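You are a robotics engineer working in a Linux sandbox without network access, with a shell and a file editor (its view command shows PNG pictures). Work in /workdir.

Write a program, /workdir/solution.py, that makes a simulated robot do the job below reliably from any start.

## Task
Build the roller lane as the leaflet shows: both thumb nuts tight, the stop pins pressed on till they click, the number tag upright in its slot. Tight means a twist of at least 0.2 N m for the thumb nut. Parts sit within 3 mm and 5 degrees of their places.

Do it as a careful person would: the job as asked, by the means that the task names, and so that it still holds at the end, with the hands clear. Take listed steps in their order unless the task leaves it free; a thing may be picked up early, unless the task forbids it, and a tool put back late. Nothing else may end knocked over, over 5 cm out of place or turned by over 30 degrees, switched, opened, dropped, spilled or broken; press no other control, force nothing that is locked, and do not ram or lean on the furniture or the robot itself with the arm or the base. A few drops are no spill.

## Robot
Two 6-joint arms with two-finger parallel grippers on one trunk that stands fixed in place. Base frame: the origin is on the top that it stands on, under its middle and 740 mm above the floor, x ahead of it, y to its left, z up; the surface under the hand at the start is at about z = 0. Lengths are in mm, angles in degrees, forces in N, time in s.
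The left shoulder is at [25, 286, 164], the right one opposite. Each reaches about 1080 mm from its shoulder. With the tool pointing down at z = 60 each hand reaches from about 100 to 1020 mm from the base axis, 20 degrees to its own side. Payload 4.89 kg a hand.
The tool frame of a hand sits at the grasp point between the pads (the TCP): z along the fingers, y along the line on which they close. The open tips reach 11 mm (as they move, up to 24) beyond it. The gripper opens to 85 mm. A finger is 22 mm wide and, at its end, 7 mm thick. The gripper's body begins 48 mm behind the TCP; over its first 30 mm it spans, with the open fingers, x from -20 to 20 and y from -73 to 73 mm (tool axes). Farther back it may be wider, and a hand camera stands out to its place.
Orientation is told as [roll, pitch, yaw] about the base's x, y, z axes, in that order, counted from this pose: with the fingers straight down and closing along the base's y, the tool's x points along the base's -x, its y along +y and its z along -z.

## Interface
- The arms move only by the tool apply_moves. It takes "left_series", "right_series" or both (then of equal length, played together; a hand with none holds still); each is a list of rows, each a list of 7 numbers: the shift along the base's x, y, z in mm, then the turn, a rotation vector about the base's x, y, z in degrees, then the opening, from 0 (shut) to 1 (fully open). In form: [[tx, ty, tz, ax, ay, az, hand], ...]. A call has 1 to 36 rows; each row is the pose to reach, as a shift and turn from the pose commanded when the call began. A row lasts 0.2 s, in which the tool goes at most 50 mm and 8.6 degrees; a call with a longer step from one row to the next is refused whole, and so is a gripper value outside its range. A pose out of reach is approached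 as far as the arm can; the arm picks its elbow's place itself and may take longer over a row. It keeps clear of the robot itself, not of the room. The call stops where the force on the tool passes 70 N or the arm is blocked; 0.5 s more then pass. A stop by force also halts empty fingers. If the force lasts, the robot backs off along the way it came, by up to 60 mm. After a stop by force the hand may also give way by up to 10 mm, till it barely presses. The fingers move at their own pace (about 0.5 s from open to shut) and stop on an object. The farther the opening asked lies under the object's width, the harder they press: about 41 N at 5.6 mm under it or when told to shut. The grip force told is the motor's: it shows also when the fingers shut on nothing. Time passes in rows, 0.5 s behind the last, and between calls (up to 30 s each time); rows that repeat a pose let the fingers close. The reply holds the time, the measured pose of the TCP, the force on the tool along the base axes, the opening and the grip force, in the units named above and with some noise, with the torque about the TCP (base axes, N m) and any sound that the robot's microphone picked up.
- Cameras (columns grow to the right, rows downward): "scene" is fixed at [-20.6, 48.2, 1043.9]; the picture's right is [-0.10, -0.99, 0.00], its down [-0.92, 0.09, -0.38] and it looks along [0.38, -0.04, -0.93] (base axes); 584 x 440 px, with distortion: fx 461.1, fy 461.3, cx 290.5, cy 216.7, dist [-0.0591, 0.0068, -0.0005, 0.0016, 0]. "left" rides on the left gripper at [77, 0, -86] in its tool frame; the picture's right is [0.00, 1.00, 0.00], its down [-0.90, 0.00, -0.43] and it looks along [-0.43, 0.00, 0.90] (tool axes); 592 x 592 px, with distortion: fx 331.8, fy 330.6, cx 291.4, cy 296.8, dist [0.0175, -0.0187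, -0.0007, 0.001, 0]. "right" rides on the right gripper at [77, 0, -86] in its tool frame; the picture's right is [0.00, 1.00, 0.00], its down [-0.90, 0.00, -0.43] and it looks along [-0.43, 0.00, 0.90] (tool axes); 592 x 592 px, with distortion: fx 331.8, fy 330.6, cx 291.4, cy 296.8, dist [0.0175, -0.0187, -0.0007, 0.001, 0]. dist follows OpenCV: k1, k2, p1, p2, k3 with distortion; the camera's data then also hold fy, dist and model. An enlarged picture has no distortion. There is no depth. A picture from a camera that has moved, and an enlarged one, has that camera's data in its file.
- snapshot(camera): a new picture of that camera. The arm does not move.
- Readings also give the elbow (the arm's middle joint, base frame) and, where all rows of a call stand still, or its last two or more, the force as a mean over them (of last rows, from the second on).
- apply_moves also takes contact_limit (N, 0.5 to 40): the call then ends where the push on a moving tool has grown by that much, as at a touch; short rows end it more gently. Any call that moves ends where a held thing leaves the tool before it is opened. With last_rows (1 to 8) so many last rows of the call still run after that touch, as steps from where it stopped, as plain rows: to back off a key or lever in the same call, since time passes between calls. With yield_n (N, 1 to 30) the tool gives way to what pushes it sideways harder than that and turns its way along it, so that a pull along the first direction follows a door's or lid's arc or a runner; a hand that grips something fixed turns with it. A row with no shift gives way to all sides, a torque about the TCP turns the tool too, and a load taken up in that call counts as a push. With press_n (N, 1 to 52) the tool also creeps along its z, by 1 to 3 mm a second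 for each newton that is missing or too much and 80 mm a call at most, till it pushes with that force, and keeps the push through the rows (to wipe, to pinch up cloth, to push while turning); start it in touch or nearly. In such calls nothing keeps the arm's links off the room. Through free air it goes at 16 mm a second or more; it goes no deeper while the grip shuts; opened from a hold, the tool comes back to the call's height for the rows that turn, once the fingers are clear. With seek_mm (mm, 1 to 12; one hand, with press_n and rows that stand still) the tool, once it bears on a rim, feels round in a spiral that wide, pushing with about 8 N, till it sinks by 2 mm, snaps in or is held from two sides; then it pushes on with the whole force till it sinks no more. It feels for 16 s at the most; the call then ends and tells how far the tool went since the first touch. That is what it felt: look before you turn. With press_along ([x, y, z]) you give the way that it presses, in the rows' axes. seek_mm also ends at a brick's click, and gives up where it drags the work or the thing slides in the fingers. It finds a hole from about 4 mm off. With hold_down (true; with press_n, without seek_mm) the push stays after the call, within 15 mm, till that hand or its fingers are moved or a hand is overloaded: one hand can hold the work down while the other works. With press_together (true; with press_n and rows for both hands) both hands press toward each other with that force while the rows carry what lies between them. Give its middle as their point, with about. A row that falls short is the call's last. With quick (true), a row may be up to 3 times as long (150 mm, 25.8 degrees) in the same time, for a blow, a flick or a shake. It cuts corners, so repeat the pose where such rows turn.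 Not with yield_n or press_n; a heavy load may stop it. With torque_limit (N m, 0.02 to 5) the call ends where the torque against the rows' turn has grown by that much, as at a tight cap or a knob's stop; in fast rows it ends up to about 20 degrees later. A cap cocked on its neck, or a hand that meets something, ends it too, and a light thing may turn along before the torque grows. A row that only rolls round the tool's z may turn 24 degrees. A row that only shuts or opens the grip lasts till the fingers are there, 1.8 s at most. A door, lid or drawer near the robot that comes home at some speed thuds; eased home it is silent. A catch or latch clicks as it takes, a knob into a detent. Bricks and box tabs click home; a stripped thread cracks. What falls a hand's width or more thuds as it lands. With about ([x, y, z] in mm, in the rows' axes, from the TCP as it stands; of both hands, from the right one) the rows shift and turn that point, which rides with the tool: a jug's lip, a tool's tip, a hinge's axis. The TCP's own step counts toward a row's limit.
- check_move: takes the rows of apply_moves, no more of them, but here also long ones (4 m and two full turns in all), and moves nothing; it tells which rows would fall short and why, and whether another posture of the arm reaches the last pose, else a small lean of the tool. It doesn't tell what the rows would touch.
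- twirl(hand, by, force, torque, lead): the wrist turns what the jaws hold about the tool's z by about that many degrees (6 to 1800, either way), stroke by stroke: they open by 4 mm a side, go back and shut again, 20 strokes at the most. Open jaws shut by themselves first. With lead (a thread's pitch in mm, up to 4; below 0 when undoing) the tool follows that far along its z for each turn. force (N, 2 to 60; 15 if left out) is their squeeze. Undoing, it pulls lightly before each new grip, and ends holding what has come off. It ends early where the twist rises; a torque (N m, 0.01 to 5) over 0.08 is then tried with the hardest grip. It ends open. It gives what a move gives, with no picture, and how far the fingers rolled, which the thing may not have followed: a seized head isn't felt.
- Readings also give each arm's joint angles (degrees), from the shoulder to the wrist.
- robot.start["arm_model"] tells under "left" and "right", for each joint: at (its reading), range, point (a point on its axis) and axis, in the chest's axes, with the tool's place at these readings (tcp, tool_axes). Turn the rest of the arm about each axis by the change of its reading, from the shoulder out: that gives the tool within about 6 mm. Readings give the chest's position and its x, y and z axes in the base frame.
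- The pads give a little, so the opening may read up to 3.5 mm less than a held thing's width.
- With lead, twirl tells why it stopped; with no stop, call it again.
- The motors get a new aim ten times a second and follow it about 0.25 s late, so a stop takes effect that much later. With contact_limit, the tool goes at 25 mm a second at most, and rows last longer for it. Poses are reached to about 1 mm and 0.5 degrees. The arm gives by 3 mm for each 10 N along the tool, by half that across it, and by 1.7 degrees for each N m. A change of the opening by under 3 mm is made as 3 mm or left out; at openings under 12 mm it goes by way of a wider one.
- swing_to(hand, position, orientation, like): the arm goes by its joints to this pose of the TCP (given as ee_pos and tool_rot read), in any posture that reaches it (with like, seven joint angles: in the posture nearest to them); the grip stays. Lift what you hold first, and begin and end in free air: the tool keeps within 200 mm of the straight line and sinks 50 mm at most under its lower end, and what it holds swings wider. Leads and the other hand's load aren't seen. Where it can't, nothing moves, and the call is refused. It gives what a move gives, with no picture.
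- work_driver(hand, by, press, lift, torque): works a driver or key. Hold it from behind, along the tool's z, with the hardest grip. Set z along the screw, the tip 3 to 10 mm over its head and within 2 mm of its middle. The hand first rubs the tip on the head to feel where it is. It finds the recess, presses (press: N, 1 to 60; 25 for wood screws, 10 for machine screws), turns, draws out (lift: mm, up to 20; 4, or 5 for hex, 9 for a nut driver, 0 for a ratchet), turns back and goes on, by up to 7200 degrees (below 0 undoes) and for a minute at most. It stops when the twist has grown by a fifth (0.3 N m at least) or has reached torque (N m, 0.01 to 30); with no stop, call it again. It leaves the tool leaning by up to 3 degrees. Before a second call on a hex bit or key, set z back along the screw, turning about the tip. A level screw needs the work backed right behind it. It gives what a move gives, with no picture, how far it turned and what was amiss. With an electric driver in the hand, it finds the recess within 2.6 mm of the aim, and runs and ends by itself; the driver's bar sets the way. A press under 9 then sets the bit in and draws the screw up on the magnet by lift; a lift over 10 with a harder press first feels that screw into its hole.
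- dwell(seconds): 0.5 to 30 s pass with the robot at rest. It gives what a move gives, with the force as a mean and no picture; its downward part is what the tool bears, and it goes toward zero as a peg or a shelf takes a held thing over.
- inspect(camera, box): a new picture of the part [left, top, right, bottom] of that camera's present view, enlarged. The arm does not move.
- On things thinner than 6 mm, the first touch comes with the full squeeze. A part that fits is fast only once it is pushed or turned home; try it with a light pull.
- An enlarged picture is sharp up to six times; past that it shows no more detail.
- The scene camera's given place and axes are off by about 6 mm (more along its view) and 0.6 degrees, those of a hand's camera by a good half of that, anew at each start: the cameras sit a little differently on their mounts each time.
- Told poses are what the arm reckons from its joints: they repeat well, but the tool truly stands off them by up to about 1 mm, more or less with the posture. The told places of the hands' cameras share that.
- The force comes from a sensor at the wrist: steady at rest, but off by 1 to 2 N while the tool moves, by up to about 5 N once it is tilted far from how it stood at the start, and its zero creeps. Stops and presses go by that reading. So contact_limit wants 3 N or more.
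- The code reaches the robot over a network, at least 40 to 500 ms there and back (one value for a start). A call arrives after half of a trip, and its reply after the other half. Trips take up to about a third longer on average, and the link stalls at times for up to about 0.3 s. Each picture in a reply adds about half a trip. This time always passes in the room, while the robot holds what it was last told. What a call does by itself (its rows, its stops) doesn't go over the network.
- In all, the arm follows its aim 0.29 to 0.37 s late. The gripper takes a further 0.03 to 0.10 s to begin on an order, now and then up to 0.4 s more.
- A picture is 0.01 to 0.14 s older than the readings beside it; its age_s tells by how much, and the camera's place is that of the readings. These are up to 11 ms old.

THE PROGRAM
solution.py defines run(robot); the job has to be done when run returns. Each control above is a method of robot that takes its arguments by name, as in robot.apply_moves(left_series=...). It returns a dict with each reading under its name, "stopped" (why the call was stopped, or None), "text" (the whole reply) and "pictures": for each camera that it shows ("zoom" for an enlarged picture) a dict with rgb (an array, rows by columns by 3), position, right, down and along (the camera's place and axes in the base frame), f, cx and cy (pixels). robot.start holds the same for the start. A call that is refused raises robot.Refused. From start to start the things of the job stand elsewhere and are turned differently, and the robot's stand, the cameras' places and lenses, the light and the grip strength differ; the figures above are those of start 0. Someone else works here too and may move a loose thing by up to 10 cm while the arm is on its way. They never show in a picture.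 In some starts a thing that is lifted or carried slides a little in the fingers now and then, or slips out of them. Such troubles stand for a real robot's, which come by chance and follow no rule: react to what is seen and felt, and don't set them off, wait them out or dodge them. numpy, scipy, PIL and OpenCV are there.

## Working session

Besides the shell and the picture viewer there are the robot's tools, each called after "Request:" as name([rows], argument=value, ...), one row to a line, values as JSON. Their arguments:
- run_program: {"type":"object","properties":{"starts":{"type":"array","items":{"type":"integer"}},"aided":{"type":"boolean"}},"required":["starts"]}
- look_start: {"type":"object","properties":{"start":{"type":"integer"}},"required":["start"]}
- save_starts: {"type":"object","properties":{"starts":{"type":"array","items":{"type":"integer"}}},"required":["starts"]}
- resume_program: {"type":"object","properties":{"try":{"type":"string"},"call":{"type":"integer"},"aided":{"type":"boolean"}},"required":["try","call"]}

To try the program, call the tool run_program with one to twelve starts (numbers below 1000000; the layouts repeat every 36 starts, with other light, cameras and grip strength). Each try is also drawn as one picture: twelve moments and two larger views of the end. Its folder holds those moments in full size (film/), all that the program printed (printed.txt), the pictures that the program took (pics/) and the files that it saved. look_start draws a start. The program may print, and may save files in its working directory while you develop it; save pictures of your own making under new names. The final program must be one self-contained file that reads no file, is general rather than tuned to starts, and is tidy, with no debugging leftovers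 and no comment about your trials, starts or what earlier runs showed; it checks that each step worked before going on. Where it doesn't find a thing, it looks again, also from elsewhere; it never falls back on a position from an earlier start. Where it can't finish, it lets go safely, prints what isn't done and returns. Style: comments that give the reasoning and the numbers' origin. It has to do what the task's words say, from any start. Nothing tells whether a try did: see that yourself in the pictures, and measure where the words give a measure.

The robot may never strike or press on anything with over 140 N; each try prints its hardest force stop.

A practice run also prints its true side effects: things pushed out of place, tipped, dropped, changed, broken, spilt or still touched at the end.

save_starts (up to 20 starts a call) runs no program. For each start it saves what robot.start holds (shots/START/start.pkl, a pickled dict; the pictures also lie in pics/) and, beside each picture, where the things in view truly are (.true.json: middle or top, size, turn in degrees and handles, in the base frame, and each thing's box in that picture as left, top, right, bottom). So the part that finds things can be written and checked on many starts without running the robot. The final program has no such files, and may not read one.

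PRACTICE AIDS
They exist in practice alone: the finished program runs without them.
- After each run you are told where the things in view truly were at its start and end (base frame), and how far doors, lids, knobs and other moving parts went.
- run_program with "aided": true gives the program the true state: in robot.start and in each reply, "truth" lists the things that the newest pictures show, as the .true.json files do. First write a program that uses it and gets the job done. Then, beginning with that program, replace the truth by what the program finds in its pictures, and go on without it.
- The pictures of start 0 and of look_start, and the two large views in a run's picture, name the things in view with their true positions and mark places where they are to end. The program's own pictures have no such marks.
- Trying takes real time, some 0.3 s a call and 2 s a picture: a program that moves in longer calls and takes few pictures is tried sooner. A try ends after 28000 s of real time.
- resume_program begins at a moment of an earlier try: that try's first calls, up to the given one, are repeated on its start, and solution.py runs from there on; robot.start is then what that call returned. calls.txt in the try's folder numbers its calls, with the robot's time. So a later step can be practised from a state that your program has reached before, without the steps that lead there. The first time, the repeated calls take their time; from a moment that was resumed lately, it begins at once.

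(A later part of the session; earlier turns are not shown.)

View /workdir/runs/016_start6/film.png

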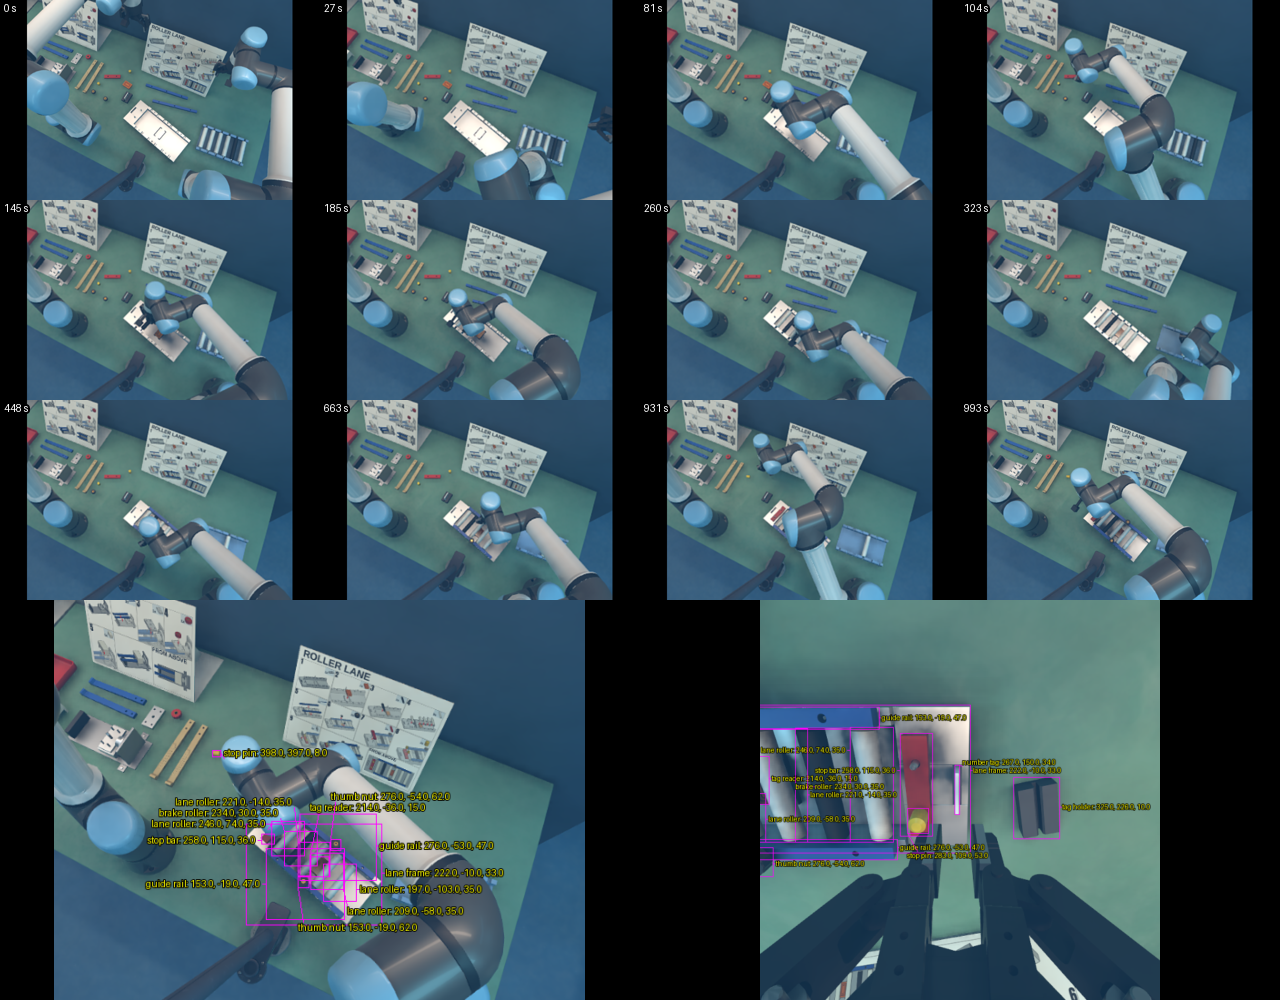

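```bash
cd /workdir && ls && wc -l src/*.py dev/*.py && cat build.sh && cat src/a_geom.py src/b_parts.py
```

```text
build.sh
dev
pics
runs
shots
solution.py
src
start0
tmp
   186 src/a_geom.py
   162 src/b_parts.py
   259 src/c_view.py
   207 src/d_arm.py
   149 src/f_room.py
   107 src/g_plan.py
   222 src/h_eyes.py
   122 src/k_job.py
    37 dev/an4.py
    42 dev/base0.py
    46 dev/dims2.py
    20 dev/e1.py
    38 dev/e2.py
    28 dev/e3.py
    37 dev/e4.py
    15 dev/e5.py
    25 dev/e6.py
    18 dev/e7.py
    40 dev/e8.py
    70 dev/fitdims.py
    36 dev/geo.py
    16 dev/hooks.py
    35 dev/kin0.py
    63 dev/lib.py
    14 dev/meas.py
    14 dev/mont.py
    16 dev/ov.py
    14 dev/t0.py
     9 dev/t1.py
    17 dev/t10.py
    10 dev/t11.py
    18 dev/t12.py
    12 dev/t13.py
     7 dev/t2.py
    34 dev/t3.py
     5 dev/t4.py
    26 dev/t5.py
    17 dev/t6.py
    34 dev/t7.py
    15 dev/t8.py
    30 dev/t9.py
    51 dev/tail.py
  2323 total
#!/bin/sh
cd /workdir
if [ "$1" = final ]; then cat src/[a-y]_*.py > solution.py; else cat src/[a-y]_*.py dev/tail.py dev/hooks.py $2 > solution.py; fi
python3 -m py_compile solution.py && rm -rf __pycache__
import copy
import itertools
from dataclasses import dataclass

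import cv2
import numpy as np
from scipy.spatial.transform import Rotation

# ----------------------------------------------------------------------------------------------
# Poses. A pose is a 4 x 4 matrix; lengths are in mm and angles in degrees throughout.
# ----------------------------------------------------------------------------------------------

EX, EY, EZ = np.eye(3)


def rot(vector):
    return Rotation.from_rotvec(np.radians(vector)).as_matrix()


def rotvec(matrix):
    return np.degrees(Rotation.from_matrix(matrix[:3, :3]).as_rotvec())


def pose(place=(0, 0, 0), axes=None):
    T = np.eye(4)
    T[:3, 3] = place
    if axes is not None:
        T[:3, :3] = axes
    return T


def shift(x=0.0, y=0.0, z=0.0):
    return pose((x, y, z))


def turn(x=0.0, y=0.0, z=0.0):
    return pose(axes=rot((x, y, z)))


def flat(x, y, z, yaw):
    return pose((x, y, z), rot((0, 0, yaw)))


def nudge(six):
    """A small motion given as three shifts and a rotation vector."""
    return pose(six[:3], rot(six[3:6]))


def inv(T):
    return pose(-T[:3, :3].T @ T[:3, 3], T[:3, :3].T)


def apply(T, points):
    return np.asarray(points, float) @ T[:3, :3].T + T[:3, 3]


def norm(v):
    return np.linalg.norm(v, axis=-1)


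def unit(v):
    return v / np.maximum(norm(v), 1e-9)[..., None]


def yaw_of(T):
    return np.degrees(np.arctan2(T[1, 0], T[0, 0]))


def wrap(angle, period=360.0):
    return (angle + period / 2) % period - period / 2


def angle_between(a, b):
    return np.degrees(np.arccos(np.clip(np.dot(unit(a), unit(b)), -1, 1)))


def gap(A, B):
    """How far two poses are apart: (mm, degrees)."""
    return norm(A[:3, 3] - B[:3, 3]), norm(rotvec(inv(A) @ B))


# ----------------------------------------------------------------------------------------------
# Shapes: the edges that a camera can see, and the solids that hide them or are in the way.
# ----------------------------------------------------------------------------------------------

class Shape:
    def __init__(self, spacing):
        self.spacing = spacing
        self.points = np.zeros((0, 3))
        self.tangents = np.zeros((0, 3))
        self.boxes = []  # (low corner, high corner)
        self.drums = []  # (axis number, middle, half length, radius)
        self.tubes = []  # drums whose two outlines are used as edges
        self.low, self.high = np.full(3, np.inf), np.full(3, -np.inf)  # a box around all solids

    def _add(self, points, tangents):
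        self.points = np.vstack([self.points, points])
        self.tangents = np.vstack([self.tangents, np.broadcast_to(tangents, points.shape)])

    def _enclose(self, low, high):
        self.low, self.high = np.minimum(self.low, low), np.maximum(self.high, high)

    def _fractions(self, length, widest=np.inf):
        count = max(2, round(length / min(self.spacing, widest)))
        return (np.arange(count)[:, None] + 0.5) / count

    def line(self, a, b):
        a, b = np.array(a, float), np.array(b, float)
        self._add(a + (b - a) * self._fractions(norm(b - a)), unit(b - a))

    def outline(self, corners):
        for a, b in zip(corners, corners[1:] + corners[:1]):
            self.line(a, b)

    def rectangle(self, x0, x1, y0, y1, z):
        self.outline([(x0, y0, z), (x1, y0, z), (x1, y1, z), (x0, y1, z)])

    def ring(self, middle, radius, axis=2, count=16):
        a = np.linspace(0, 2 * np.pi, count, endpoint=False)[:, None]
        u, v = np.eye(3)[(axis + 1) % 3], np.eye(3)[(axis + 2) % 3]
        self._add(np.array(middle) + radius * (np.cos(a) * u + np.sin(a) * v),
                  np.cos(a) * v - np.sin(a) * u)

    def box(self, x0, x1, y0, y1, z0, z1, edges=False):
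        self.boxes.append((np.minimum((x0, y0, z0), (x1, y1, z1)).astype(float),
                           np.maximum((x0, y0, z0), (x1, y1, z1)).astype(float)))
        self._enclose(*self.boxes[-1])
        if edges:
            self.rectangle(x0, x1, y0, y1, z0)
            self.rectangle(x0, x1, y0, y1, z1)
            for x, y in itertools.product((x0, x1), (y0, y1)):
                self.line((x, y, z0), (x, y, z1))

    def drum(self, middle, length, radius, axis=2, outlines=True):
        self.drums.append((axis, np.array(middle, float), length / 2, radius))
        half = np.where(np.arange(3) == axis, length / 2, radius)
        self._enclose(middle - half, middle + half)
        if outlines:
            self.tubes.append(self.drums[-1])

    def edges(self, eye):
        """Points and tangents of all edges, with the outlines of round bodies as seen from eye."""
        points, tangents = [self.points], [self.tangents]
        for axis, middle, half, radius in self.tubes:
            along = np.eye(3)[axis]
            out = (eye - middle) * (1 - along)
            if norm(out) > 2 * radius:
                c = radius / norm(out)
                steps = (self._fractions(2 * half, radius / 2) * 2 - 1) * half * along
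                for side in (-1, 1):
                    rim = c * unit(out) + side * np.sqrt(1 - c * c) * np.cross(along, unit(out))
                    points.append(middle + radius * rim + steps)
                    tangents.append(np.broadcast_to(along, steps.shape))
        return np.vstack(points), np.vstack(tangents)

    def hides(self, points, eye, grow):
        """Which points a solid, grown by so much, hides from eye (all in this shape's axes)."""
        ray = eye - points
        ray = np.where(np.abs(ray) < 1e-9, 1e-9, ray)
        hidden = np.zeros(len(points), bool)
        for low, high in self.boxes:
            a, b = (low - grow - points) / ray, (high + grow - points) / ray
            enter, leave = np.minimum(a, b).max(1), np.maximum(a, b).min(1)
            hidden |= np.maximum(enter, 0) < np.minimum(leave, 1)
        for axis, middle, half, radius in self.drums:
            p = points - middle
            a, b = (-half - grow - p[:, axis]) / ray[:, axis], (half + grow - p[:, axis]) / ray[:, axis]
            enter, leave = np.maximum(np.minimum(a, b), 0), np.minimum(np.maximum(a, b), 1)
            across = 1 - np.eye(3)[axis]
            p, r = p * across, ray * across
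            nearest = np.clip(-(p * r).sum(1) / (r * r).sum(1), enter, leave)
            hidden |= (enter < leave) & (norm(p + nearest[:, None] * r) < radius + grow)
        return hidden

    def distance(self, points):
        """Distance of each point from the nearest solid; below zero inside one."""
        best = np.full(len(points), np.inf)
        for low, high in self.boxes:
            d = np.maximum(low - points, points - high)
            best = np.minimum(best, norm(np.maximum(d, 0)) + np.minimum(d.max(1), 0))
        for axis, middle, half, radius in self.drums:
            p = points - middle
            d = np.c_[np.abs(p[:, axis]) - half, norm(p * (1 - np.eye(3)[axis])) - radius]
            best = np.minimum(best, norm(np.maximum(d, 0)) + np.minimum(d.max(1), 0))
        return best

# ----------------------------------------------------------------------------------------------
# The kit, as measured in close pictures. A part's own axes: z up as it sits in the lane, the
# fingers close along x, and y is its long side. The frame's: origin on the table midway between
# the studs, x from the deck toward the open end.
# ----------------------------------------------------------------------------------------------

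NOTCHES = (-115, -69, -23, 23, 69, 115)
TRAY_SLOTS = (-105, -63, -21, 21, 63, 105)
SIDES = (-1, 1)


def trough_shape(first, last, notches, inner, floor, top):
    """A floor between two notched walls, as both the frame and the roller tray have."""
    s = Shape(7)
    ends = [first] + [x + e for x in notches for e in (-5.4, 5.4)] + [last]
    for g in SIDES:
        for a, b in zip(ends[::2], ends[1::2]):
            s.rectangle(a, b, g * inner, g * 71, top)
        s.box(first, last, g * inner, g * 71, 0, top)
        s.line((first, g * 71, 0), (last, g * 71, 0))
        s.line((last, g * 71, 0), (last, g * 71, top))
    s.rectangle(first, last, -inner, inner, floor)
    s.box(first, last, -inner, inner, 0, floor)
    return s


def frame_shape():
    s = trough_shape(-140, 150, NOTCHES, 57, 7, 40)
    for g in SIDES:
        s.line((-205, g * 71, 0), (-140, g * 71, 0))
        for x, y, top, radius, tip in ((-92, 64, 49, 2.5, 1.3), (92, 64, 49, 2.5, 1.3),
                                       (0, 64, 66, 3, 2), (-158, 26, 56, 3, 1.8)):
            s.ring((x, g * y, top), tip, count=8)
            s.drum((x, g * y, (top + 30) / 2), top - 30, radius)
        s.line((g * 21, -29, 13), (g * 21, 29, 13))
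        s.line((-194 + g * 4.5, -20, 30), (-194 + g * 4.5, 20, 30))
        s.box(g * 18, g * 21, -29, 29, 7, 13)
        s.line((-205, g * 71, 0), (-205, g * 71, 30))
    s.rectangle(-205, -140, -71, 71, 30)
    s.line((-205, -71, 0), (-205, 71, 0))
    s.box(-205, -140, -71, 71, 0, 30)
    return s


def reader_shape():
    s = Shape(3)
    s.box(-16.7, 16.7, -24.7, 24.7, 0.3, 13.7, edges=True)  # 34 x 50 x 14 with rounded edges
    return s


def roller_shape():
    s = Shape(4)
    s.drum((0, 0, 0), 106, 11, axis=1)
    s.drum((0, 0, 0), 110, 9, axis=1, outlines=False)
    for g in SIDES:
        s.drum((0, g * 62, 0), 14, 3, axis=1)
        s.ring((0, g * 55, 0), 9, axis=1)
        s.ring((0, g * 69, 0), 2.8, axis=1, count=8)
    return s


def holed_bar_shape(width, length, height, holes):
    s = Shape(length / 30)
    s.box(-width / 2, width / 2, -length / 2, length / 2, 0, height, edges=True)
    for y, radius in holes:
        s.ring((0, y, height), radius)
    return s


def tag_shape():
    s = Shape(3)
    s.box(-2, 2, -20, 20, 0.3, 35.7, edges=True)
    return s


def nut_shape():
    s = Shape(3)
    s.drum((0, 0, 2.5), 5, 7, outlines=False)
    s.drum((0, 0, 10.7), 11, 12.6)
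    s.ring((0, 0, 5.2), 12.6, count=36)
    s.ring((0, 0, 16.3), 12.6, count=36)
    s.ring((0, 0, 17), 5.3)  # the brass bush
    s.ring((0, 0, 17), 3.3)
    return s


def pin_shape():
    s = Shape(2)
    s.drum((0, 0, 9.5), 19, 8)
    s.drum((0, 0, 20.5), 3, 4.5, outlines=False)
    s.ring((0, 0, 0), 8, count=24)
    s.ring((0, 0, 19), 8, count=24)
    s.ring((0, 0, 22), 4.5)
    return s


def tag_holder_shape():
    s = Shape(4)
    for g in SIDES:
        s.box(g * 4.5, g * 20, -30, 30, 0, 20, edges=True)
    return s


FRAME, TRAY, TAG_HOLDER = frame_shape(), trough_shape(-125, 125, TRAY_SLOTS, 58, 6, 28), tag_holder_shape()


class Kind:
    """A kind of thing.

    colour, size: its look from above, at the height `level` over the table.
    tips, floor: in own axes, where the fingertips belong, and how low their corners may come.
    slack: how much wider than the thing the fingers open.
    others: second-best grips, each as (turned by, shifted along it by, raised by).
    entry: how far above its place it first meets the lane.
    holds: for a tray or holder, the height of the origin of what sits in it."""

    def __init__(self, name, shape, colour, size, level, tips=0, floor=0, slack=14, others=(), entry=0, holds=0):
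        self.name, self.shape, self.colour, self.size, self.level = name, shape, colour, size, level
        self.tips, self.floor, self.slack, self.others, self.entry = tips, floor, slack, others, entry
        self.holds = holds
        self.rest = round(-shape.low[2])  # its origin's height when it lies on the table
        self.round = size[0] == size[1]
        self.turns = np.arange(0, 360, 15 if self.round else 180)  # after these it is the same thing


class Thing:
    def __init__(self, kind, at=None):
        self.kind, self.shape, self.at = kind, kind.shape, at
        self.placed = False
        self.carrier = None  # the tray or holder that it sits in

    def covers(self, points, grow=0.0):
        """Whether points lie over the thing's footprint, grown by so much."""
        low, high = self.shape.low[:2] - grow, self.shape.high[:2] + grow
        local = apply(inv(self.at), points)[..., :2]
        return ((local > low) & (local < high)).all(-1)


LANE = Kind("frame", FRAME, "solid", (355, 142), 20)
ROLLER_TRAY = Kind("roller tray", TRAY, "solid", (250, 142), 20, holds=23.5)
HOLDER = Kind("tag holder", TAG_HOLDER, "black", (40, 60), 12, holds=6)
# The reader is taken above the pocket's rim, and a roller with the fingers in the 20 mm gaps beside it.
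READER = Kind("tag reader", reader_shape(), "orange", (34, 50), 10, tips=7, floor=7, others=[(90, 0, 0)], entry=6)
BRAKE = Kind("brake roller", roller_shape(), "black", (22, 110), 11, tips=-5.5, floor=-10, slack=7, entry=8)
ROLLER = Kind("lane roller", BRAKE.shape, "white", (22, 110), 11, tips=-5.5, floor=-10, slack=7, entry=8)
RAIL = Kind("guide rail", holed_bar_shape(14, 260, 14, ((-92, 3.3), (0, 3.7), (92, 3.3))), "blue", (14, 260), 9,
            tips=3.5, floor=3, slack=10, others=[(0, 0, 4), (0, 46, 0), (0, -46, 0), (0, 46, 4), (0, -46, 4)], entry=26)
NUT = Kind("thumb nut", nut_shape(), "black", (26, 26), 10, tips=5, floor=3, entry=12)
BAR = Kind("stop bar", holed_bar_shape(22, 100, 12, ((-26, 3.7), (26, 3.7))), "red", (22, 100), 8,
           tips=3, floor=2.5, slack=9, others=[(0, 36, 0), (0, -36, 0)], entry=26)
PIN = Kind("stop pin", pin_shape(), "yellow", (16, 16), 12, tips=6, floor=3, entry=14)
TAG = Kind("number tag", tag_shape(), "white", (4, 40), 20, tips=22, floor=17, entry=14)

# The leaflet's steps in order: what goes where, in the frame's axes. The brake roller takes the
# second notch from the stop end.
STEPS = ([(READER, shift(0, 0, 7)), (BRAKE, shift(NOTCHES[1], 0, 35))]
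         + [(ROLLER, shift(x, 0, 35)) for x in NOTCHES if x != NOTCHES[1]]
         + [(RAIL, flat(0, g * 64, 40, 90)) for g in SIDES]
         + [(NUT, shift(0, g * 64, 54)) for g in SIDES]
         + [(BAR, shift(-158, 0, 30))]
         + [(PIN, shift(-158, g * 26, 42)) for g in SIDES]
         + [(TAG, shift(-194, 0, 16))])
```

```bash
cd /workdir && cat src/c_view.py src/d_arm.py
```

```text
# ----------------------------------------------------------------------------------------------
# Pictures, and fitting a shape's edges to them.
# ----------------------------------------------------------------------------------------------

EDGE = 0.12  # slope of a just usable edge, about three times that of the cameras' grain


class View:
    """One picture. `told` is the camera's pose as the robot tells it, `at` the corrected one."""

    def __init__(self, picture, mount_error=np.eye(4), blockers=(), mat=None, things=()):
        self.rgb = np.ascontiguousarray(picture["rgb"])
        axes = np.array([picture["right"], picture["down"], picture["along"]], float).T
        self.told = pose(picture["position"], Rotation.from_matrix(axes).as_matrix())
        self.at = self.told @ mount_error
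        self.focal = np.array([picture["f"], picture.get("fy", picture["f"])], float)
        self.middle = np.array([picture["cx"], picture["cy"]], float)
        self.dist = np.array(picture.get("dist", np.zeros(5)), float)
        self.size = np.array(self.rgb.shape[1::-1])
        self.blockers = list(blockers)  # (shape, pose) of things that may stand in front
        self.things = things  # the kit
        self.mat = mat  # the mat's colour in this camera
        self._slopes, self._colours, self._clear = {}, None, None

    @property
    def eye(self):
        return self.at[:3, 3]

    def among_things(self, but):
        """The same picture, less what the kit's other things hide."""
        view = copy.copy(self)
        view.blockers = self.blockers + [(t.shape, t.at) for t in self.things if t is not but]
        return view

    def lens(self, q):
        """Pixels of points given in the camera's axes."""
        depth = np.maximum(q[..., 2], 1e-3)
        x, y = np.clip(q[..., 0] / depth, -1.6, 1.6), np.clip(q[..., 1] / depth, -1.6, 1.6)
        k1, k2, p1, p2, k3 = self.dist
        r = x * x + y * y
        g = 1 + r * (k1 + r * (k2 + r * k3))
        return np.stack([x * g + 2 * p1 * x * y + p2 * (r + 2 * x * x),
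                         y * g + p1 * (r + 2 * y * y) + 2 * p2 * x * y], -1) * self.focal + self.middle

    def project(self, points):
        return self.lens(apply(inv(self.at), points))

    def rays(self, pixels):
        K = np.array([[self.focal[0], 0, self.middle[0]], [0, self.focal[1], self.middle[1]], [0, 0, 1]])
        xy = cv2.undistortPoints(np.asarray(pixels, float).reshape(-1, 1, 2), K, self.dist).reshape(-1, 2)
        return np.c_[xy, np.ones(len(xy))] @ self.at[:3, :3].T

    def on_level(self, pixels, z):
        rays = self.rays(pixels)
        return self.eye + rays * ((z - self.eye[2]) / np.minimum(rays[:, 2], -1e-3))[:, None]

    def shows(self, points, border=4):
        """Which points lie in the picture with no known thing in front of them."""
        q = apply(inv(self.at), points)
        pixels = self.lens(q)
        seen = (q[:, 2] > 30) & (pixels > border).all(1) & (pixels < self.size - 1 - border).all(1)
        for shape, T in self.blockers:
            back = inv(T)
            seen[seen] = ~shape.hides(apply(back, points[seen]), apply(back, self.eye), 0.5)
        return seen

    def slopes(self, blur):
        """Colour slopes along the columns and rows. The root evens out dark and bright edges."""
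        if blur not in self._slopes:
            soft = cv2.GaussianBlur(np.sqrt(self.rgb.astype(np.float32)), (0, 0), blur)
            scale = blur / 8  # a step then gives the same slope at any blur
            self._slopes[blur] = (cv2.Sobel(soft, -1, 1, 0, scale=scale), cv2.Sobel(soft, -1, 0, 1, scale=scale))
        return self._slopes[blur]

    def edge_strength(self, pixels, normals, blur):
        """How strong an edge across the normals is at these pixels (rows by columns by 2)."""
        at = pixels.astype(np.float32)
        gx, gy = (cv2.remap(g, at[..., 0], at[..., 1], cv2.INTER_LINEAR) for g in self.slopes(blur))
        nx, ny = normals[..., :1], normals[..., 1:]
        return np.maximum(norm(gx * nx + gy * ny) - norm(gx * ny - gy * nx), 0)

    def visible_edges(self, shape, T):
        """The shape's edge points in sight (own axes), their pixels and the edges' normals there."""
        eye = apply(inv(T), self.eye)
        points, tangents = shape.edges(eye)
        keep = self.shows(apply(T, points))
        keep[keep] = ~shape.hides(points[keep], eye, -0.2)
        keep &= norm(np.cross(tangents, unit(eye - points))) > 0.25  # not seen end on
        points, tangents = points[keep], tangents[keep]
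        pixels = self.project(apply(T, points))
        along = unit(self.project(apply(T, points + 0.1 * tangents)) - pixels)
        return points, pixels, along[:, ::-1] * (1, -1)

    def match(self, shape, T, reach):
        """For each visible edge point, the best edge in the picture within reach (mm) across it."""
        points, pixels, normals = self.visible_edges(shape, T)
        if len(points) == 0:
            return points, pixels, normals, np.zeros(0), np.ones(0)
        per_mm = self.focal[0] / apply(inv(self.at) @ T, points)[:, 2]
        span = np.maximum(reach * per_mm, 1.5)
        steps = np.arange(-np.ceil(span.max()) - 1, np.ceil(span.max()) + 2)
        blur = 1.0 if span.mean() < 10 else 1.6
        strength = self.edge_strength(pixels[:, None] + steps[:, None] * normals[:, None], normals[:, None], blur)
        left, mid, right = strength[:, :-2], strength[:, 1:-1], strength[:, 2:]
        off = np.abs(steps[1:-1]) / span[:, None]
        merit = np.where((mid >= left) & (mid > right) & (off <= 1), mid / (mid + EDGE) * (1 - 0.6 * off), 0)
        rows, best = np.arange(len(points)), merit.argmax(1)
        a, b, c = left[rows, best], mid[rows, best], right[rows, best]
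        peak = steps[1:-1][best] + np.clip(0.5 * (a - c) / np.minimum(a - 2 * b + c, -1e-6), -0.5, 0.5)
        weight = np.where(merit[rows, best] > 0, b * b / (b * b + EDGE * EDGE), 0)
        return points, pixels + peak[:, None] * normals, normals, weight, per_mm

    def misses(self, match, T):
        """How far (mm) the matched edges lie from those of the shape at pose T."""
        points, pixels, normals, _, per_mm = match
        return ((self.project(apply(T, points)) - pixels) * normals).sum(1) / per_mm

    def colours(self):
        """For each colour of the kit, how well each pixel fits it, from 0 to 1.

        Logarithms less those of the mat cancel the light and the camera's cast. In `green` the mat
        then lies at 0, greys near -0.14, blue at -0.33, red at -0.45 and yellow at 0.3; in `red`
        greys lie at 0.3, orange at 0.7 and red at 1.1."""
        if self._colours is None:
            r, g, b = cv2.split(log_colours(self.rgb) - self.mat)
            green, red = g - 0.3 * r - 0.7 * b, r - g
            mat = ramp(abs(green - 0.01), 0.11, 0.07) * ramp(red, 0.24, 0.16) * ramp(abs(g + 0.2), 0.6, 0.5)
            grey = (1 - mat) * ramp(green, 0.1, 0.05) * ramp(red, 0.6, 0.5)
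            self._colours = {
                "mat": mat, "solid": 1 - mat,
                "black": grey * ramp(g, -0.05, -0.25) * ramp(b, 0.1, -0.1),
                "white": grey * ramp(g, -0.05, 0.2) * ramp(green, -0.32, -0.26),
                "yellow": ramp(green, 0.07, 0.15) * ramp(red, 0.05, 0.15),
                "orange": ramp(red, 0.42, 0.55) * ramp(green, -0.34, -0.26) * ramp(green, 0.14, 0.06),
                "red": ramp(red, 0.5, 0.7) * ramp(green, -0.2, -0.3),
                "blue": ramp(green, -0.2, -0.27) * ramp(red, 0.5, 0.35) * ramp(b, -0.3, -0.1)}
        return self._colours

    def lookup(self, colours, points):
        """These colours' shares at points (rows by columns by 3), and whether the robot lets them be seen."""
        if self._clear is None:
            pixels = np.stack(np.meshgrid(*(np.arange(2.0, n, 4) for n in self.size)), -1)
            clear = self.shows(self.on_level(pixels.reshape(-1, 2), 0), 0).reshape(pixels.shape[:2])
            self._clear = cv2.resize(cv2.erode(clear.astype(np.float32), None), tuple(self.size))
        # Pixels vary smoothly over a plane, so those of every fourth point are enough.
        at = self.project(points[::4, ::4]).astype(np.float32)
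        at = cv2.warpAffine(at, np.diag([4.0, 4.0, 0])[:2], points.shape[1::-1], borderMode=cv2.BORDER_REPLICATE)
        seen = cv2.remap(self._clear, at, None, cv2.INTER_LINEAR)
        return np.array([cv2.remap(self.colours()[c], at, None, cv2.INTER_LINEAR) * seen for c in colours] + [seen])


def ramp(x, zero, one):
    return np.clip((x - zero) / (one - zero), 0, 1)


def log_colours(rgb):
    return np.log(cv2.GaussianBlur(rgb.astype(np.float32), (0, 0), 0.8) + 5)


def mat_colour(views):
    """The mat is the greenest third of what these overviews show above the fingers."""
    pixels = np.vstack([log_colours(v.rgb)[:v.size[1] // 2:4, ::4].reshape(-1, 3) for v in views])
    green = pixels @ (-0.3, 1, -0.7)
    return np.median(pixels[green > np.percentile(green, 70)], 0)


def share(views, colour, T, size, level):
    """The share of this colour in a level patch of this size, so far above the pose's origin."""
    xs, ys = (np.linspace(-n / 2, n / 2, 9) for n in size)
    points = apply(T, np.stack(np.meshgrid(xs, ys, [level], indexing="ij"), -1)[:, :, 0])
    found, seen = sum(view.lookup((colour,), points) for view in views).sum((1, 2))
    return found / max(seen, 20)


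def search(views, shape, T, spans, steps):
    """The pose, on a grid of small motions from T, at which the shape's edges are strongest."""
    grid = np.array(list(itertools.product(*(np.arange(-s, s + 1e-6, d) for s, d in zip(spans, steps)))))
    turns = Rotation.from_rotvec(np.radians(grid[:, 3:])).as_matrix()
    score, count = np.zeros(len(grid)), 1
    for view in views:
        points, _, normals = view.visible_edges(shape, T)
        every = len(points) // 200 + 1
        points, normals = points[::every], normals[::every]
        if len(points):
            moved = apply(T, np.einsum("nij,kj->nki", turns, points) + grid[:, None, :3])
            blur = np.clip(round(0.6 * steps[0] * view.focal[0] / norm(view.eye - T[:3, 3])), 1, 4)
            strength = view.edge_strength(view.project(moved), normals[None], blur)
            score += (strength / (strength + 2 * EDGE)).sum(1)
            count += len(points)
    # Of two poses that fit about as well, the nearer one wins.
    score *= (1 - 0.1 * (np.abs(grid) / np.maximum(spans, 1e-6)).max(1)) / count
    return T @ nudge(grid[score.argmax()]), score.max()


def settle(misses, weights, guess, spread, scale):
    """Robust least squares for values that are expected within their spread of zero."""
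    spread = np.array(spread, float)
    for _ in range(3):
        miss = misses(guess)
        slopes = np.array([(misses(guess + 0.01 * e) - miss) / 0.01 if s else 0 * miss
                           for e, s in zip(np.eye(len(guess)), spread)]).T * spread
        # Edge errors come in runs, so all points together count as 20 that are good to 0.25 mm.
        w = weights / (1 + (miss / scale) ** 2) * 20 / 0.25 ** 2 / max(weights.sum(), 20)
        normal = slopes.T @ (w[:, None] * slopes) + np.eye(len(guess))
        guess = guess - spread * np.linalg.solve(normal, slopes.T @ (w * miss) + guess / np.maximum(spread, 1e-9))
    return guess


def fit(views, shape, T, spread, reaches=(3, 2, 1.2, 0.8)):
    """The pose near T that puts the shape's edges on those in the pictures, and the share that fit."""
    six = np.zeros(6)
    for reach in reaches:
        matches = [view.match(shape, T @ nudge(six), reach) for view in views]
        weights = np.concatenate([m[3] for m in matches])

        def misses(six):
            return np.concatenate([view.misses(m, T @ nudge(six)) for view, m in zip(views, matches)])

        if len(weights) < 12:
            return T, 0.0
        six = settle(misses, weights, six, spread, reach / 3)
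    allowed = np.maximum(0.5, 0.8 / np.concatenate([m[4] for m in matches]))
    return T @ nudge(six), float(np.mean(weights * (np.abs(misses(six)) < allowed)))


def spot(views, colour, size, level, near, radius, taken=(), on_mat=True):
    """Patches of this colour and size, seen from above: (score, x, y, yaw), the best first.

    A patch scores by its colour inside, times the mat (or any other colour) in a band around it.
    Its middle may not lie on one of the taken things."""
    cell = max(2.0, round(np.sqrt(min(size)) / 2))
    half = np.array(size) / 2
    reach = norm(half) + 18
    xs = np.arange(max(near[0] - radius, -40) - reach, min(near[0] + radius, 720) + reach, cell)
    ys = np.arange(near[1] - radius - reach, near[1] + radius + reach, cell)
    points = np.stack(np.meshgrid(xs, ys, [level], indexing="ij"), -1)[:, :, 0]
    inner, mat, seen = sum(view.lookup((colour, "mat"), points) for view in views)
    inner, outer, seen = (m / np.maximum(seen, 1) for m in (inner, mat if on_mat else seen - inner, seen))
    steps = np.arange(-round(reach / cell), round(reach / cell) + 1) * cell
    offsets = np.stack(np.meshgrid(steps, steps, indexing="ij"), -1)
    best, best_yaw = np.zeros(seen.shape), np.zeros(seen.shape)
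    for yaw in [0] if size[0] == size[1] else np.arange(0, 180, min(10, 900 / max(size))):
        local = offsets @ rot((0, 0, yaw))[:2, :2]
        out = norm(local) - half[0] if size[0] == size[1] else (np.abs(local) - half).max(-1)
        score = 1.0
        for image, zone in ((inner, out < 0), (outer, (out > 4) & (out < 14))):
            kernel = zone.astype(np.float32) / zone.sum()
            # What no view shows counts neither way, as long as it is a small part.
            score = score * cv2.filter2D(image, -1, kernel) / np.maximum(cv2.filter2D(seen, -1, kernel), 0.7)
        best_yaw[score > best] = yaw
        best = np.maximum(best, score)
    best[norm(points[..., :2] - near[:2]) > radius] = 0
    while best.max() > 0.1:
        i, j = np.unravel_index(best.argmax(), best.shape)
        if not any(thing.covers(points[i, j]) for thing in taken):
            yield best[i, j], xs[i], ys[j], best_yaw[i, j]
        local = (points[..., :2] - (xs[i], ys[j])) @ rot((0, 0, best_yaw[i, j]))[:2, :2]
        best[(np.abs(local) < half + min(*half, 15)).all(-1)] = 0
# ----------------------------------------------------------------------------------------------
# The arms: kinematics, the room that they take up, and moves.
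# ----------------------------------------------------------------------------------------------

DOWN = np.diag([-1.0, 1.0, -1.0])  # the tool's axes at roll = pitch = yaw = 0
WIDEST = 85.0

# From robot.start["arm_model"]: upper arm, forearm, the wrist's two offsets, wrist to TCP. The
# joint ranges are the told ones less a few degrees; the fifth joint's is kept off the wrist's
# singular ends, and the elbow's off the stretched arm.
UPPER, FORE, ASIDE, AHEAD, HAND = 425.0, 392.0, 134.0, 100.0, 242.0
JOINT_LOW = np.array([-167, -92, 14, -63, 20, -171])
JOINT_HIGH = np.array([167, 109, 161, 200, 160, 171])
FOLDED = np.array([-10.0, 70, 60, 90])  # joints 2 to 5 with the hand drawn in, 540 mm up
FARTHEST_BACK = -165  # the first joint of a parked arm

# The camera post between the arms, as rods (two ends and a radius): its foot and its pole. The
# bracket on it counts as a thing in the room, since the robot doesn't keep clear of it by itself.
POST = [((0, 0, 0), (0, 0, 30), 42), ((0, 0, 70), (-165, 0, 780), 15), ((-165, 0, 780), (-165, 0, 1100), 15)]
BRACKET = Shape(1)
BRACKET.box(-125, 71, -33, 33, 84, 110)


def tip_depth(opening):
    """How far the fingertips reach beyond the TCP: they swing on links 57 mm long."""
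    return 24 - (57 - np.sqrt(57 ** 2 - (opening / 2 - 6) ** 2))


def hand_balls(opening):
    """Balls (x, y, z, radius, in tool axes) that cover the fingers, the gripper and its camera."""
    w, tip = opening / 2, tip_depth(opening)
    balls = [(0, 0, z, 40) for z in (-125, -165, -205, -245)]
    balls += [(0, 0, -70, 23), (-42, 0, -102, 24), (48, 0, -108, 18), (82, 0, -100, 25)]
    for g in SIDES:
        balls += [(x, g * (w + 3.5), tip - z, 3.5) for x in (-7.5, 0, 7.5) for z in (3.5, 12, 24)]
        balls += [(x, g * (w + 8), tip - z, 6) for x in (-5, 5) for z in (13, 24, 35)]
        balls += [(0, g * (w + 19), tip - 52, 15), (0, g * 28, -72, 23), (0, g * (47 + w / 6), -75, 19)]
    return np.array(balls, float)


def hand_shape(opening):
    """The gripper as boxes in tool axes, for what it hides from its own camera."""
    w, tip = opening / 2, tip_depth(opening)
    s = Shape(1)
    s.box(-30, 30, -42, 42, -150, -50)
    for g in SIDES:
        s.box(-11, 11, g * w, g * (w + 7), tip - 38, tip)
        s.box(-12, 12, g * (w + 6), g * (w + 15), tip - 45, tip - 5)
        s.box(-19, 19, g * min(w, 8), g * (w + 16), -60, tip - 41)
        s.box(-15, 15, g * (w + 5), g * (w + 34), tip - 62, tip - 37)
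        s.box(-15, 15, g * 30, g * 75, -95, tip - 50)
    return s


def rod_shape(a, b, radius):
    """A rod as a shape and its pose, a little thicker than it is."""
    a, b = np.ravel(a).astype(float), np.ravel(b).astype(float)
    s = Shape(1)
    s.drum((0, 0, 0), norm(b - a) + 1.5 * radius, radius + 8, outlines=False)
    return s, pose((a + b) / 2, Rotation.align_vectors([b - a], [EZ])[0].as_matrix())


def rod_distance(points, a, b):
    """Distance of points from the line piece a to b."""
    along = b - a
    t = np.clip(((points - a) * along).sum(-1) / (along * along).sum(-1), 0, 1)
    return norm(points - a - t[..., None] * along)


def straight(A, B, step=40.0, swing=7.5):
    """Poses on the straight way from A to B, within what a row may do (50 mm, 8.6 degrees)."""
    mm, degrees = gap(A, B)
    count = int(max(1, np.ceil(mm / step), np.ceil(degrees / swing)))
    whole = rotvec(B[:3, :3] @ A[:3, :3].T)
    return [pose(A[:3, 3] + (B[:3, 3] - A[:3, 3]) * k / count, rot(whole * k / count) @ A[:3, :3])
            for k in range(1, count + 1)]


def raised(T, height):
    return shift(z=height) @ T


class Arm:
    def __init__(self, robot, name):
        self.robot, self.name = robot, name
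        self.side = -1 if name == "left" else 1
        self.shoulder = np.array(robot.start["arm_model"][name]["point"][0]) + robot.start["chest position"]
        self.read(robot.start)
        self.aim = self.at  # the pose last commanded, from which rows count
        self.asked = min(self.opening, WIDEST)
        self.camera = inv(self.at) @ View(robot.start["pictures"][name]).told
        self.mount_error = np.eye(4)
        self.mat = None  # the mat's colour in its camera
        self.table = None  # the table's height as this arm reckons it, once its camera is calibrated
        self.parked = np.r_[-20 if name == "left" else -60, FOLDED, 0]  # until the room is known

    def read(self, reply):
        def value(key):
            return np.array(reply[f"{self.name}_{key}"], float)

        self.at = pose(value("ee_pos"), Rotation.from_euler("xyz", value("tool_rot"), degrees=True).as_matrix() @ DOWN)
        self.q = np.delete(value("joint angles"), 2)  # the third reading is no joint
        self.force, self.torque = value("wrist_force"), value("ft_torque")
        self.opening = float(value("opening"))
        self.stopped, self.text = reply.get("stopped"), reply.get("text", "")

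    def links(self, q):
        """For rows of joint angles: the tool poses, and the links as rods from the base outward."""
        q1, q2, q3, q4, q5, q6 = np.radians(np.atleast_2d(q)).T[..., None]
        out = np.cos(self.side * q1) * EX + np.sin(self.side * q1) * EY
        aside = self.side * np.cross(EZ, out)

        def leaning(angle):
            return np.sin(angle) * out + np.cos(angle) * EZ

        shoulder = self.shoulder + 0 * out
        elbow = shoulder + UPPER * leaning(q2)
        wrist = elbow + FORE * leaning(q2 + q3)
        ahead = leaning(q2 + q3 - q4 + np.pi / 2)
        flange = wrist + ASIDE * aside + AHEAD * ahead
        z = leaning(q2 + q3 - q4 + np.pi) * np.sin(q5) + aside * np.cos(q5)
        x = -ahead * np.cos(q6) - self.side * np.cross(z, ahead) * np.sin(q6)
        tools = np.tile(np.eye(4), (len(z), 1, 1))
        tools[:, :3] = np.stack([x, np.cross(z, x), z, flange + HAND * z], -1)
        rods = [(shoulder * (1, 1, 0), shoulder + 20 * EZ, 60),
                (shoulder + 38 * aside, shoulder + 158 * aside, 60),
                (shoulder + 138 * aside, elbow + 138 * aside, 50),
                (elbow + 27 * aside, elbow + 147 * aside, 55),
                (elbow + 7 * aside, wrist + 7 * aside, 38),
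                (wrist - 13 * aside, wrist + 127 * aside, 40),
                (flange - 110 * ahead, flange + 10 * ahead, 40)]
        return tools, rods

    def joints(self, tools):
        """Joint angles (elbow up) for tool poses; rows of NaN where the arm can't take them."""
        tools = np.reshape(tools, (-1, 4, 4))
        x, z = tools[:, :3, 0], tools[:, :3, 2]
        d = tools[:, :3, 3] - HAND * z - self.shoulder
        with np.errstate(invalid="ignore"):
            bearing = np.arctan2(d[:, 1], d[:, 0]) - self.side * np.arcsin(ASIDE / norm(d[:, :2]))
            out = np.cos(bearing)[:, None] * EX + np.sin(bearing)[:, None] * EY
            lean = np.arctan2(-(z * out).sum(1), -z[:, 2])
            ahead = np.cos(lean)[:, None] * out - np.sin(lean)[:, None] * EZ
            far, high = ((d - AHEAD * ahead) * out).sum(1), (d - AHEAD * ahead)[:, 2]
            q3 = np.arccos((far ** 2 + high ** 2 - UPPER ** 2 - FORE ** 2) / (2 * UPPER * FORE))
            q2 = np.arctan2(far, high) - np.arctan2(FORE * np.sin(q3), UPPER + FORE * np.cos(q3))
            q5 = np.arccos(self.side * (z * np.cross(EZ, out)).sum(1))
            q6 = np.arctan2(-self.side * (z * np.cross(ahead, x)).sum(1), -(ahead * x).sum(1))
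            q = np.degrees(np.c_[self.side * bearing, q2, q3, q2 + q3 - lean, q5, q6])
            q[:, 0] = wrap(q[:, 0])
            q[~((q > JOINT_LOW) & (q < JOINT_HIGH)).all(1)] = np.nan
        return q

    def send(self, poses, opening=None, **limits):
        """One call through these poses. True if the tool got to the last one unhindered."""
        if opening is not None:
            self.asked = float(np.clip(opening, 0, WIDEST))
        rows = [[*map(float, T[:3, 3] - self.aim[:3, 3]), *map(float, rotvec(T[:3, :3] @ self.aim[:3, :3].T)),
                 self.asked / WIDEST] for T in poses]
        self.read(self.robot.apply_moves(**{self.name + "_series": rows}, **limits))
        mm, degrees = gap(self.at, poses[-1])
        arrived = not self.stopped and mm < 4 and degrees < 2
        # After a stop or a row that fell short, the robot counts on from where the tool is.
        self.aim = poses[-1] if arrived else self.at
        return arrived

    def follow(self, poses, opening=None, **limits):
        # 20 rows turn by less than half a turn, so that a rotation vector still tells the way.
        return all(self.send(poses[k:k + 20], opening, **limits) for k in range(0, len(poses), 20))

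    def go(self, T, opening=None, step=40.0, **limits):
        return self.follow(straight(self.aim, T, step) + [T], opening, **limits)

    def trim(self, T):
        """To this pose exactly: the joints stick a little, so aim past it by what is missing."""
        if not self.go(T):
            return False
        for _ in range(4):
            mm, degrees = gap(self.at, T)
            if mm < 0.25 and degrees < 0.2:
                break
            self.send([T @ inv(self.at) @ self.aim] * 2)
        return True

    def swing(self, postures):
        """Through these joint postures, as rows that are each as long as a row may be."""
        fine = self.links(sweep([self.q] + list(postures), 0.5))[0]
        rows = [self.aim]
        for T, following in zip(fine, fine[1:]):
            mm, degrees = gap(rows[-1], following)
            if mm > 42 or degrees > 7.5:
                rows.append(T)
        return self.follow(rows[1:] + [fine[-1]] * 2)

    def grip(self, opening):
        self.send([self.aim], opening)
        self.send([self.aim] * 2)


def sweep(postures, step):
    """Joint angles on the way through these postures, at most step degrees apart."""
    legs = [np.linspace(a, b, int(np.abs(b - a).max() / step) + 2) for a, b in zip(postures, postures[1:])]
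    return np.vstack(legs)


def tool_axes(yaw, pitch=0.0):
    return rot((0, 0, yaw)) @ rot((0, pitch, 0)) @ DOWN
```

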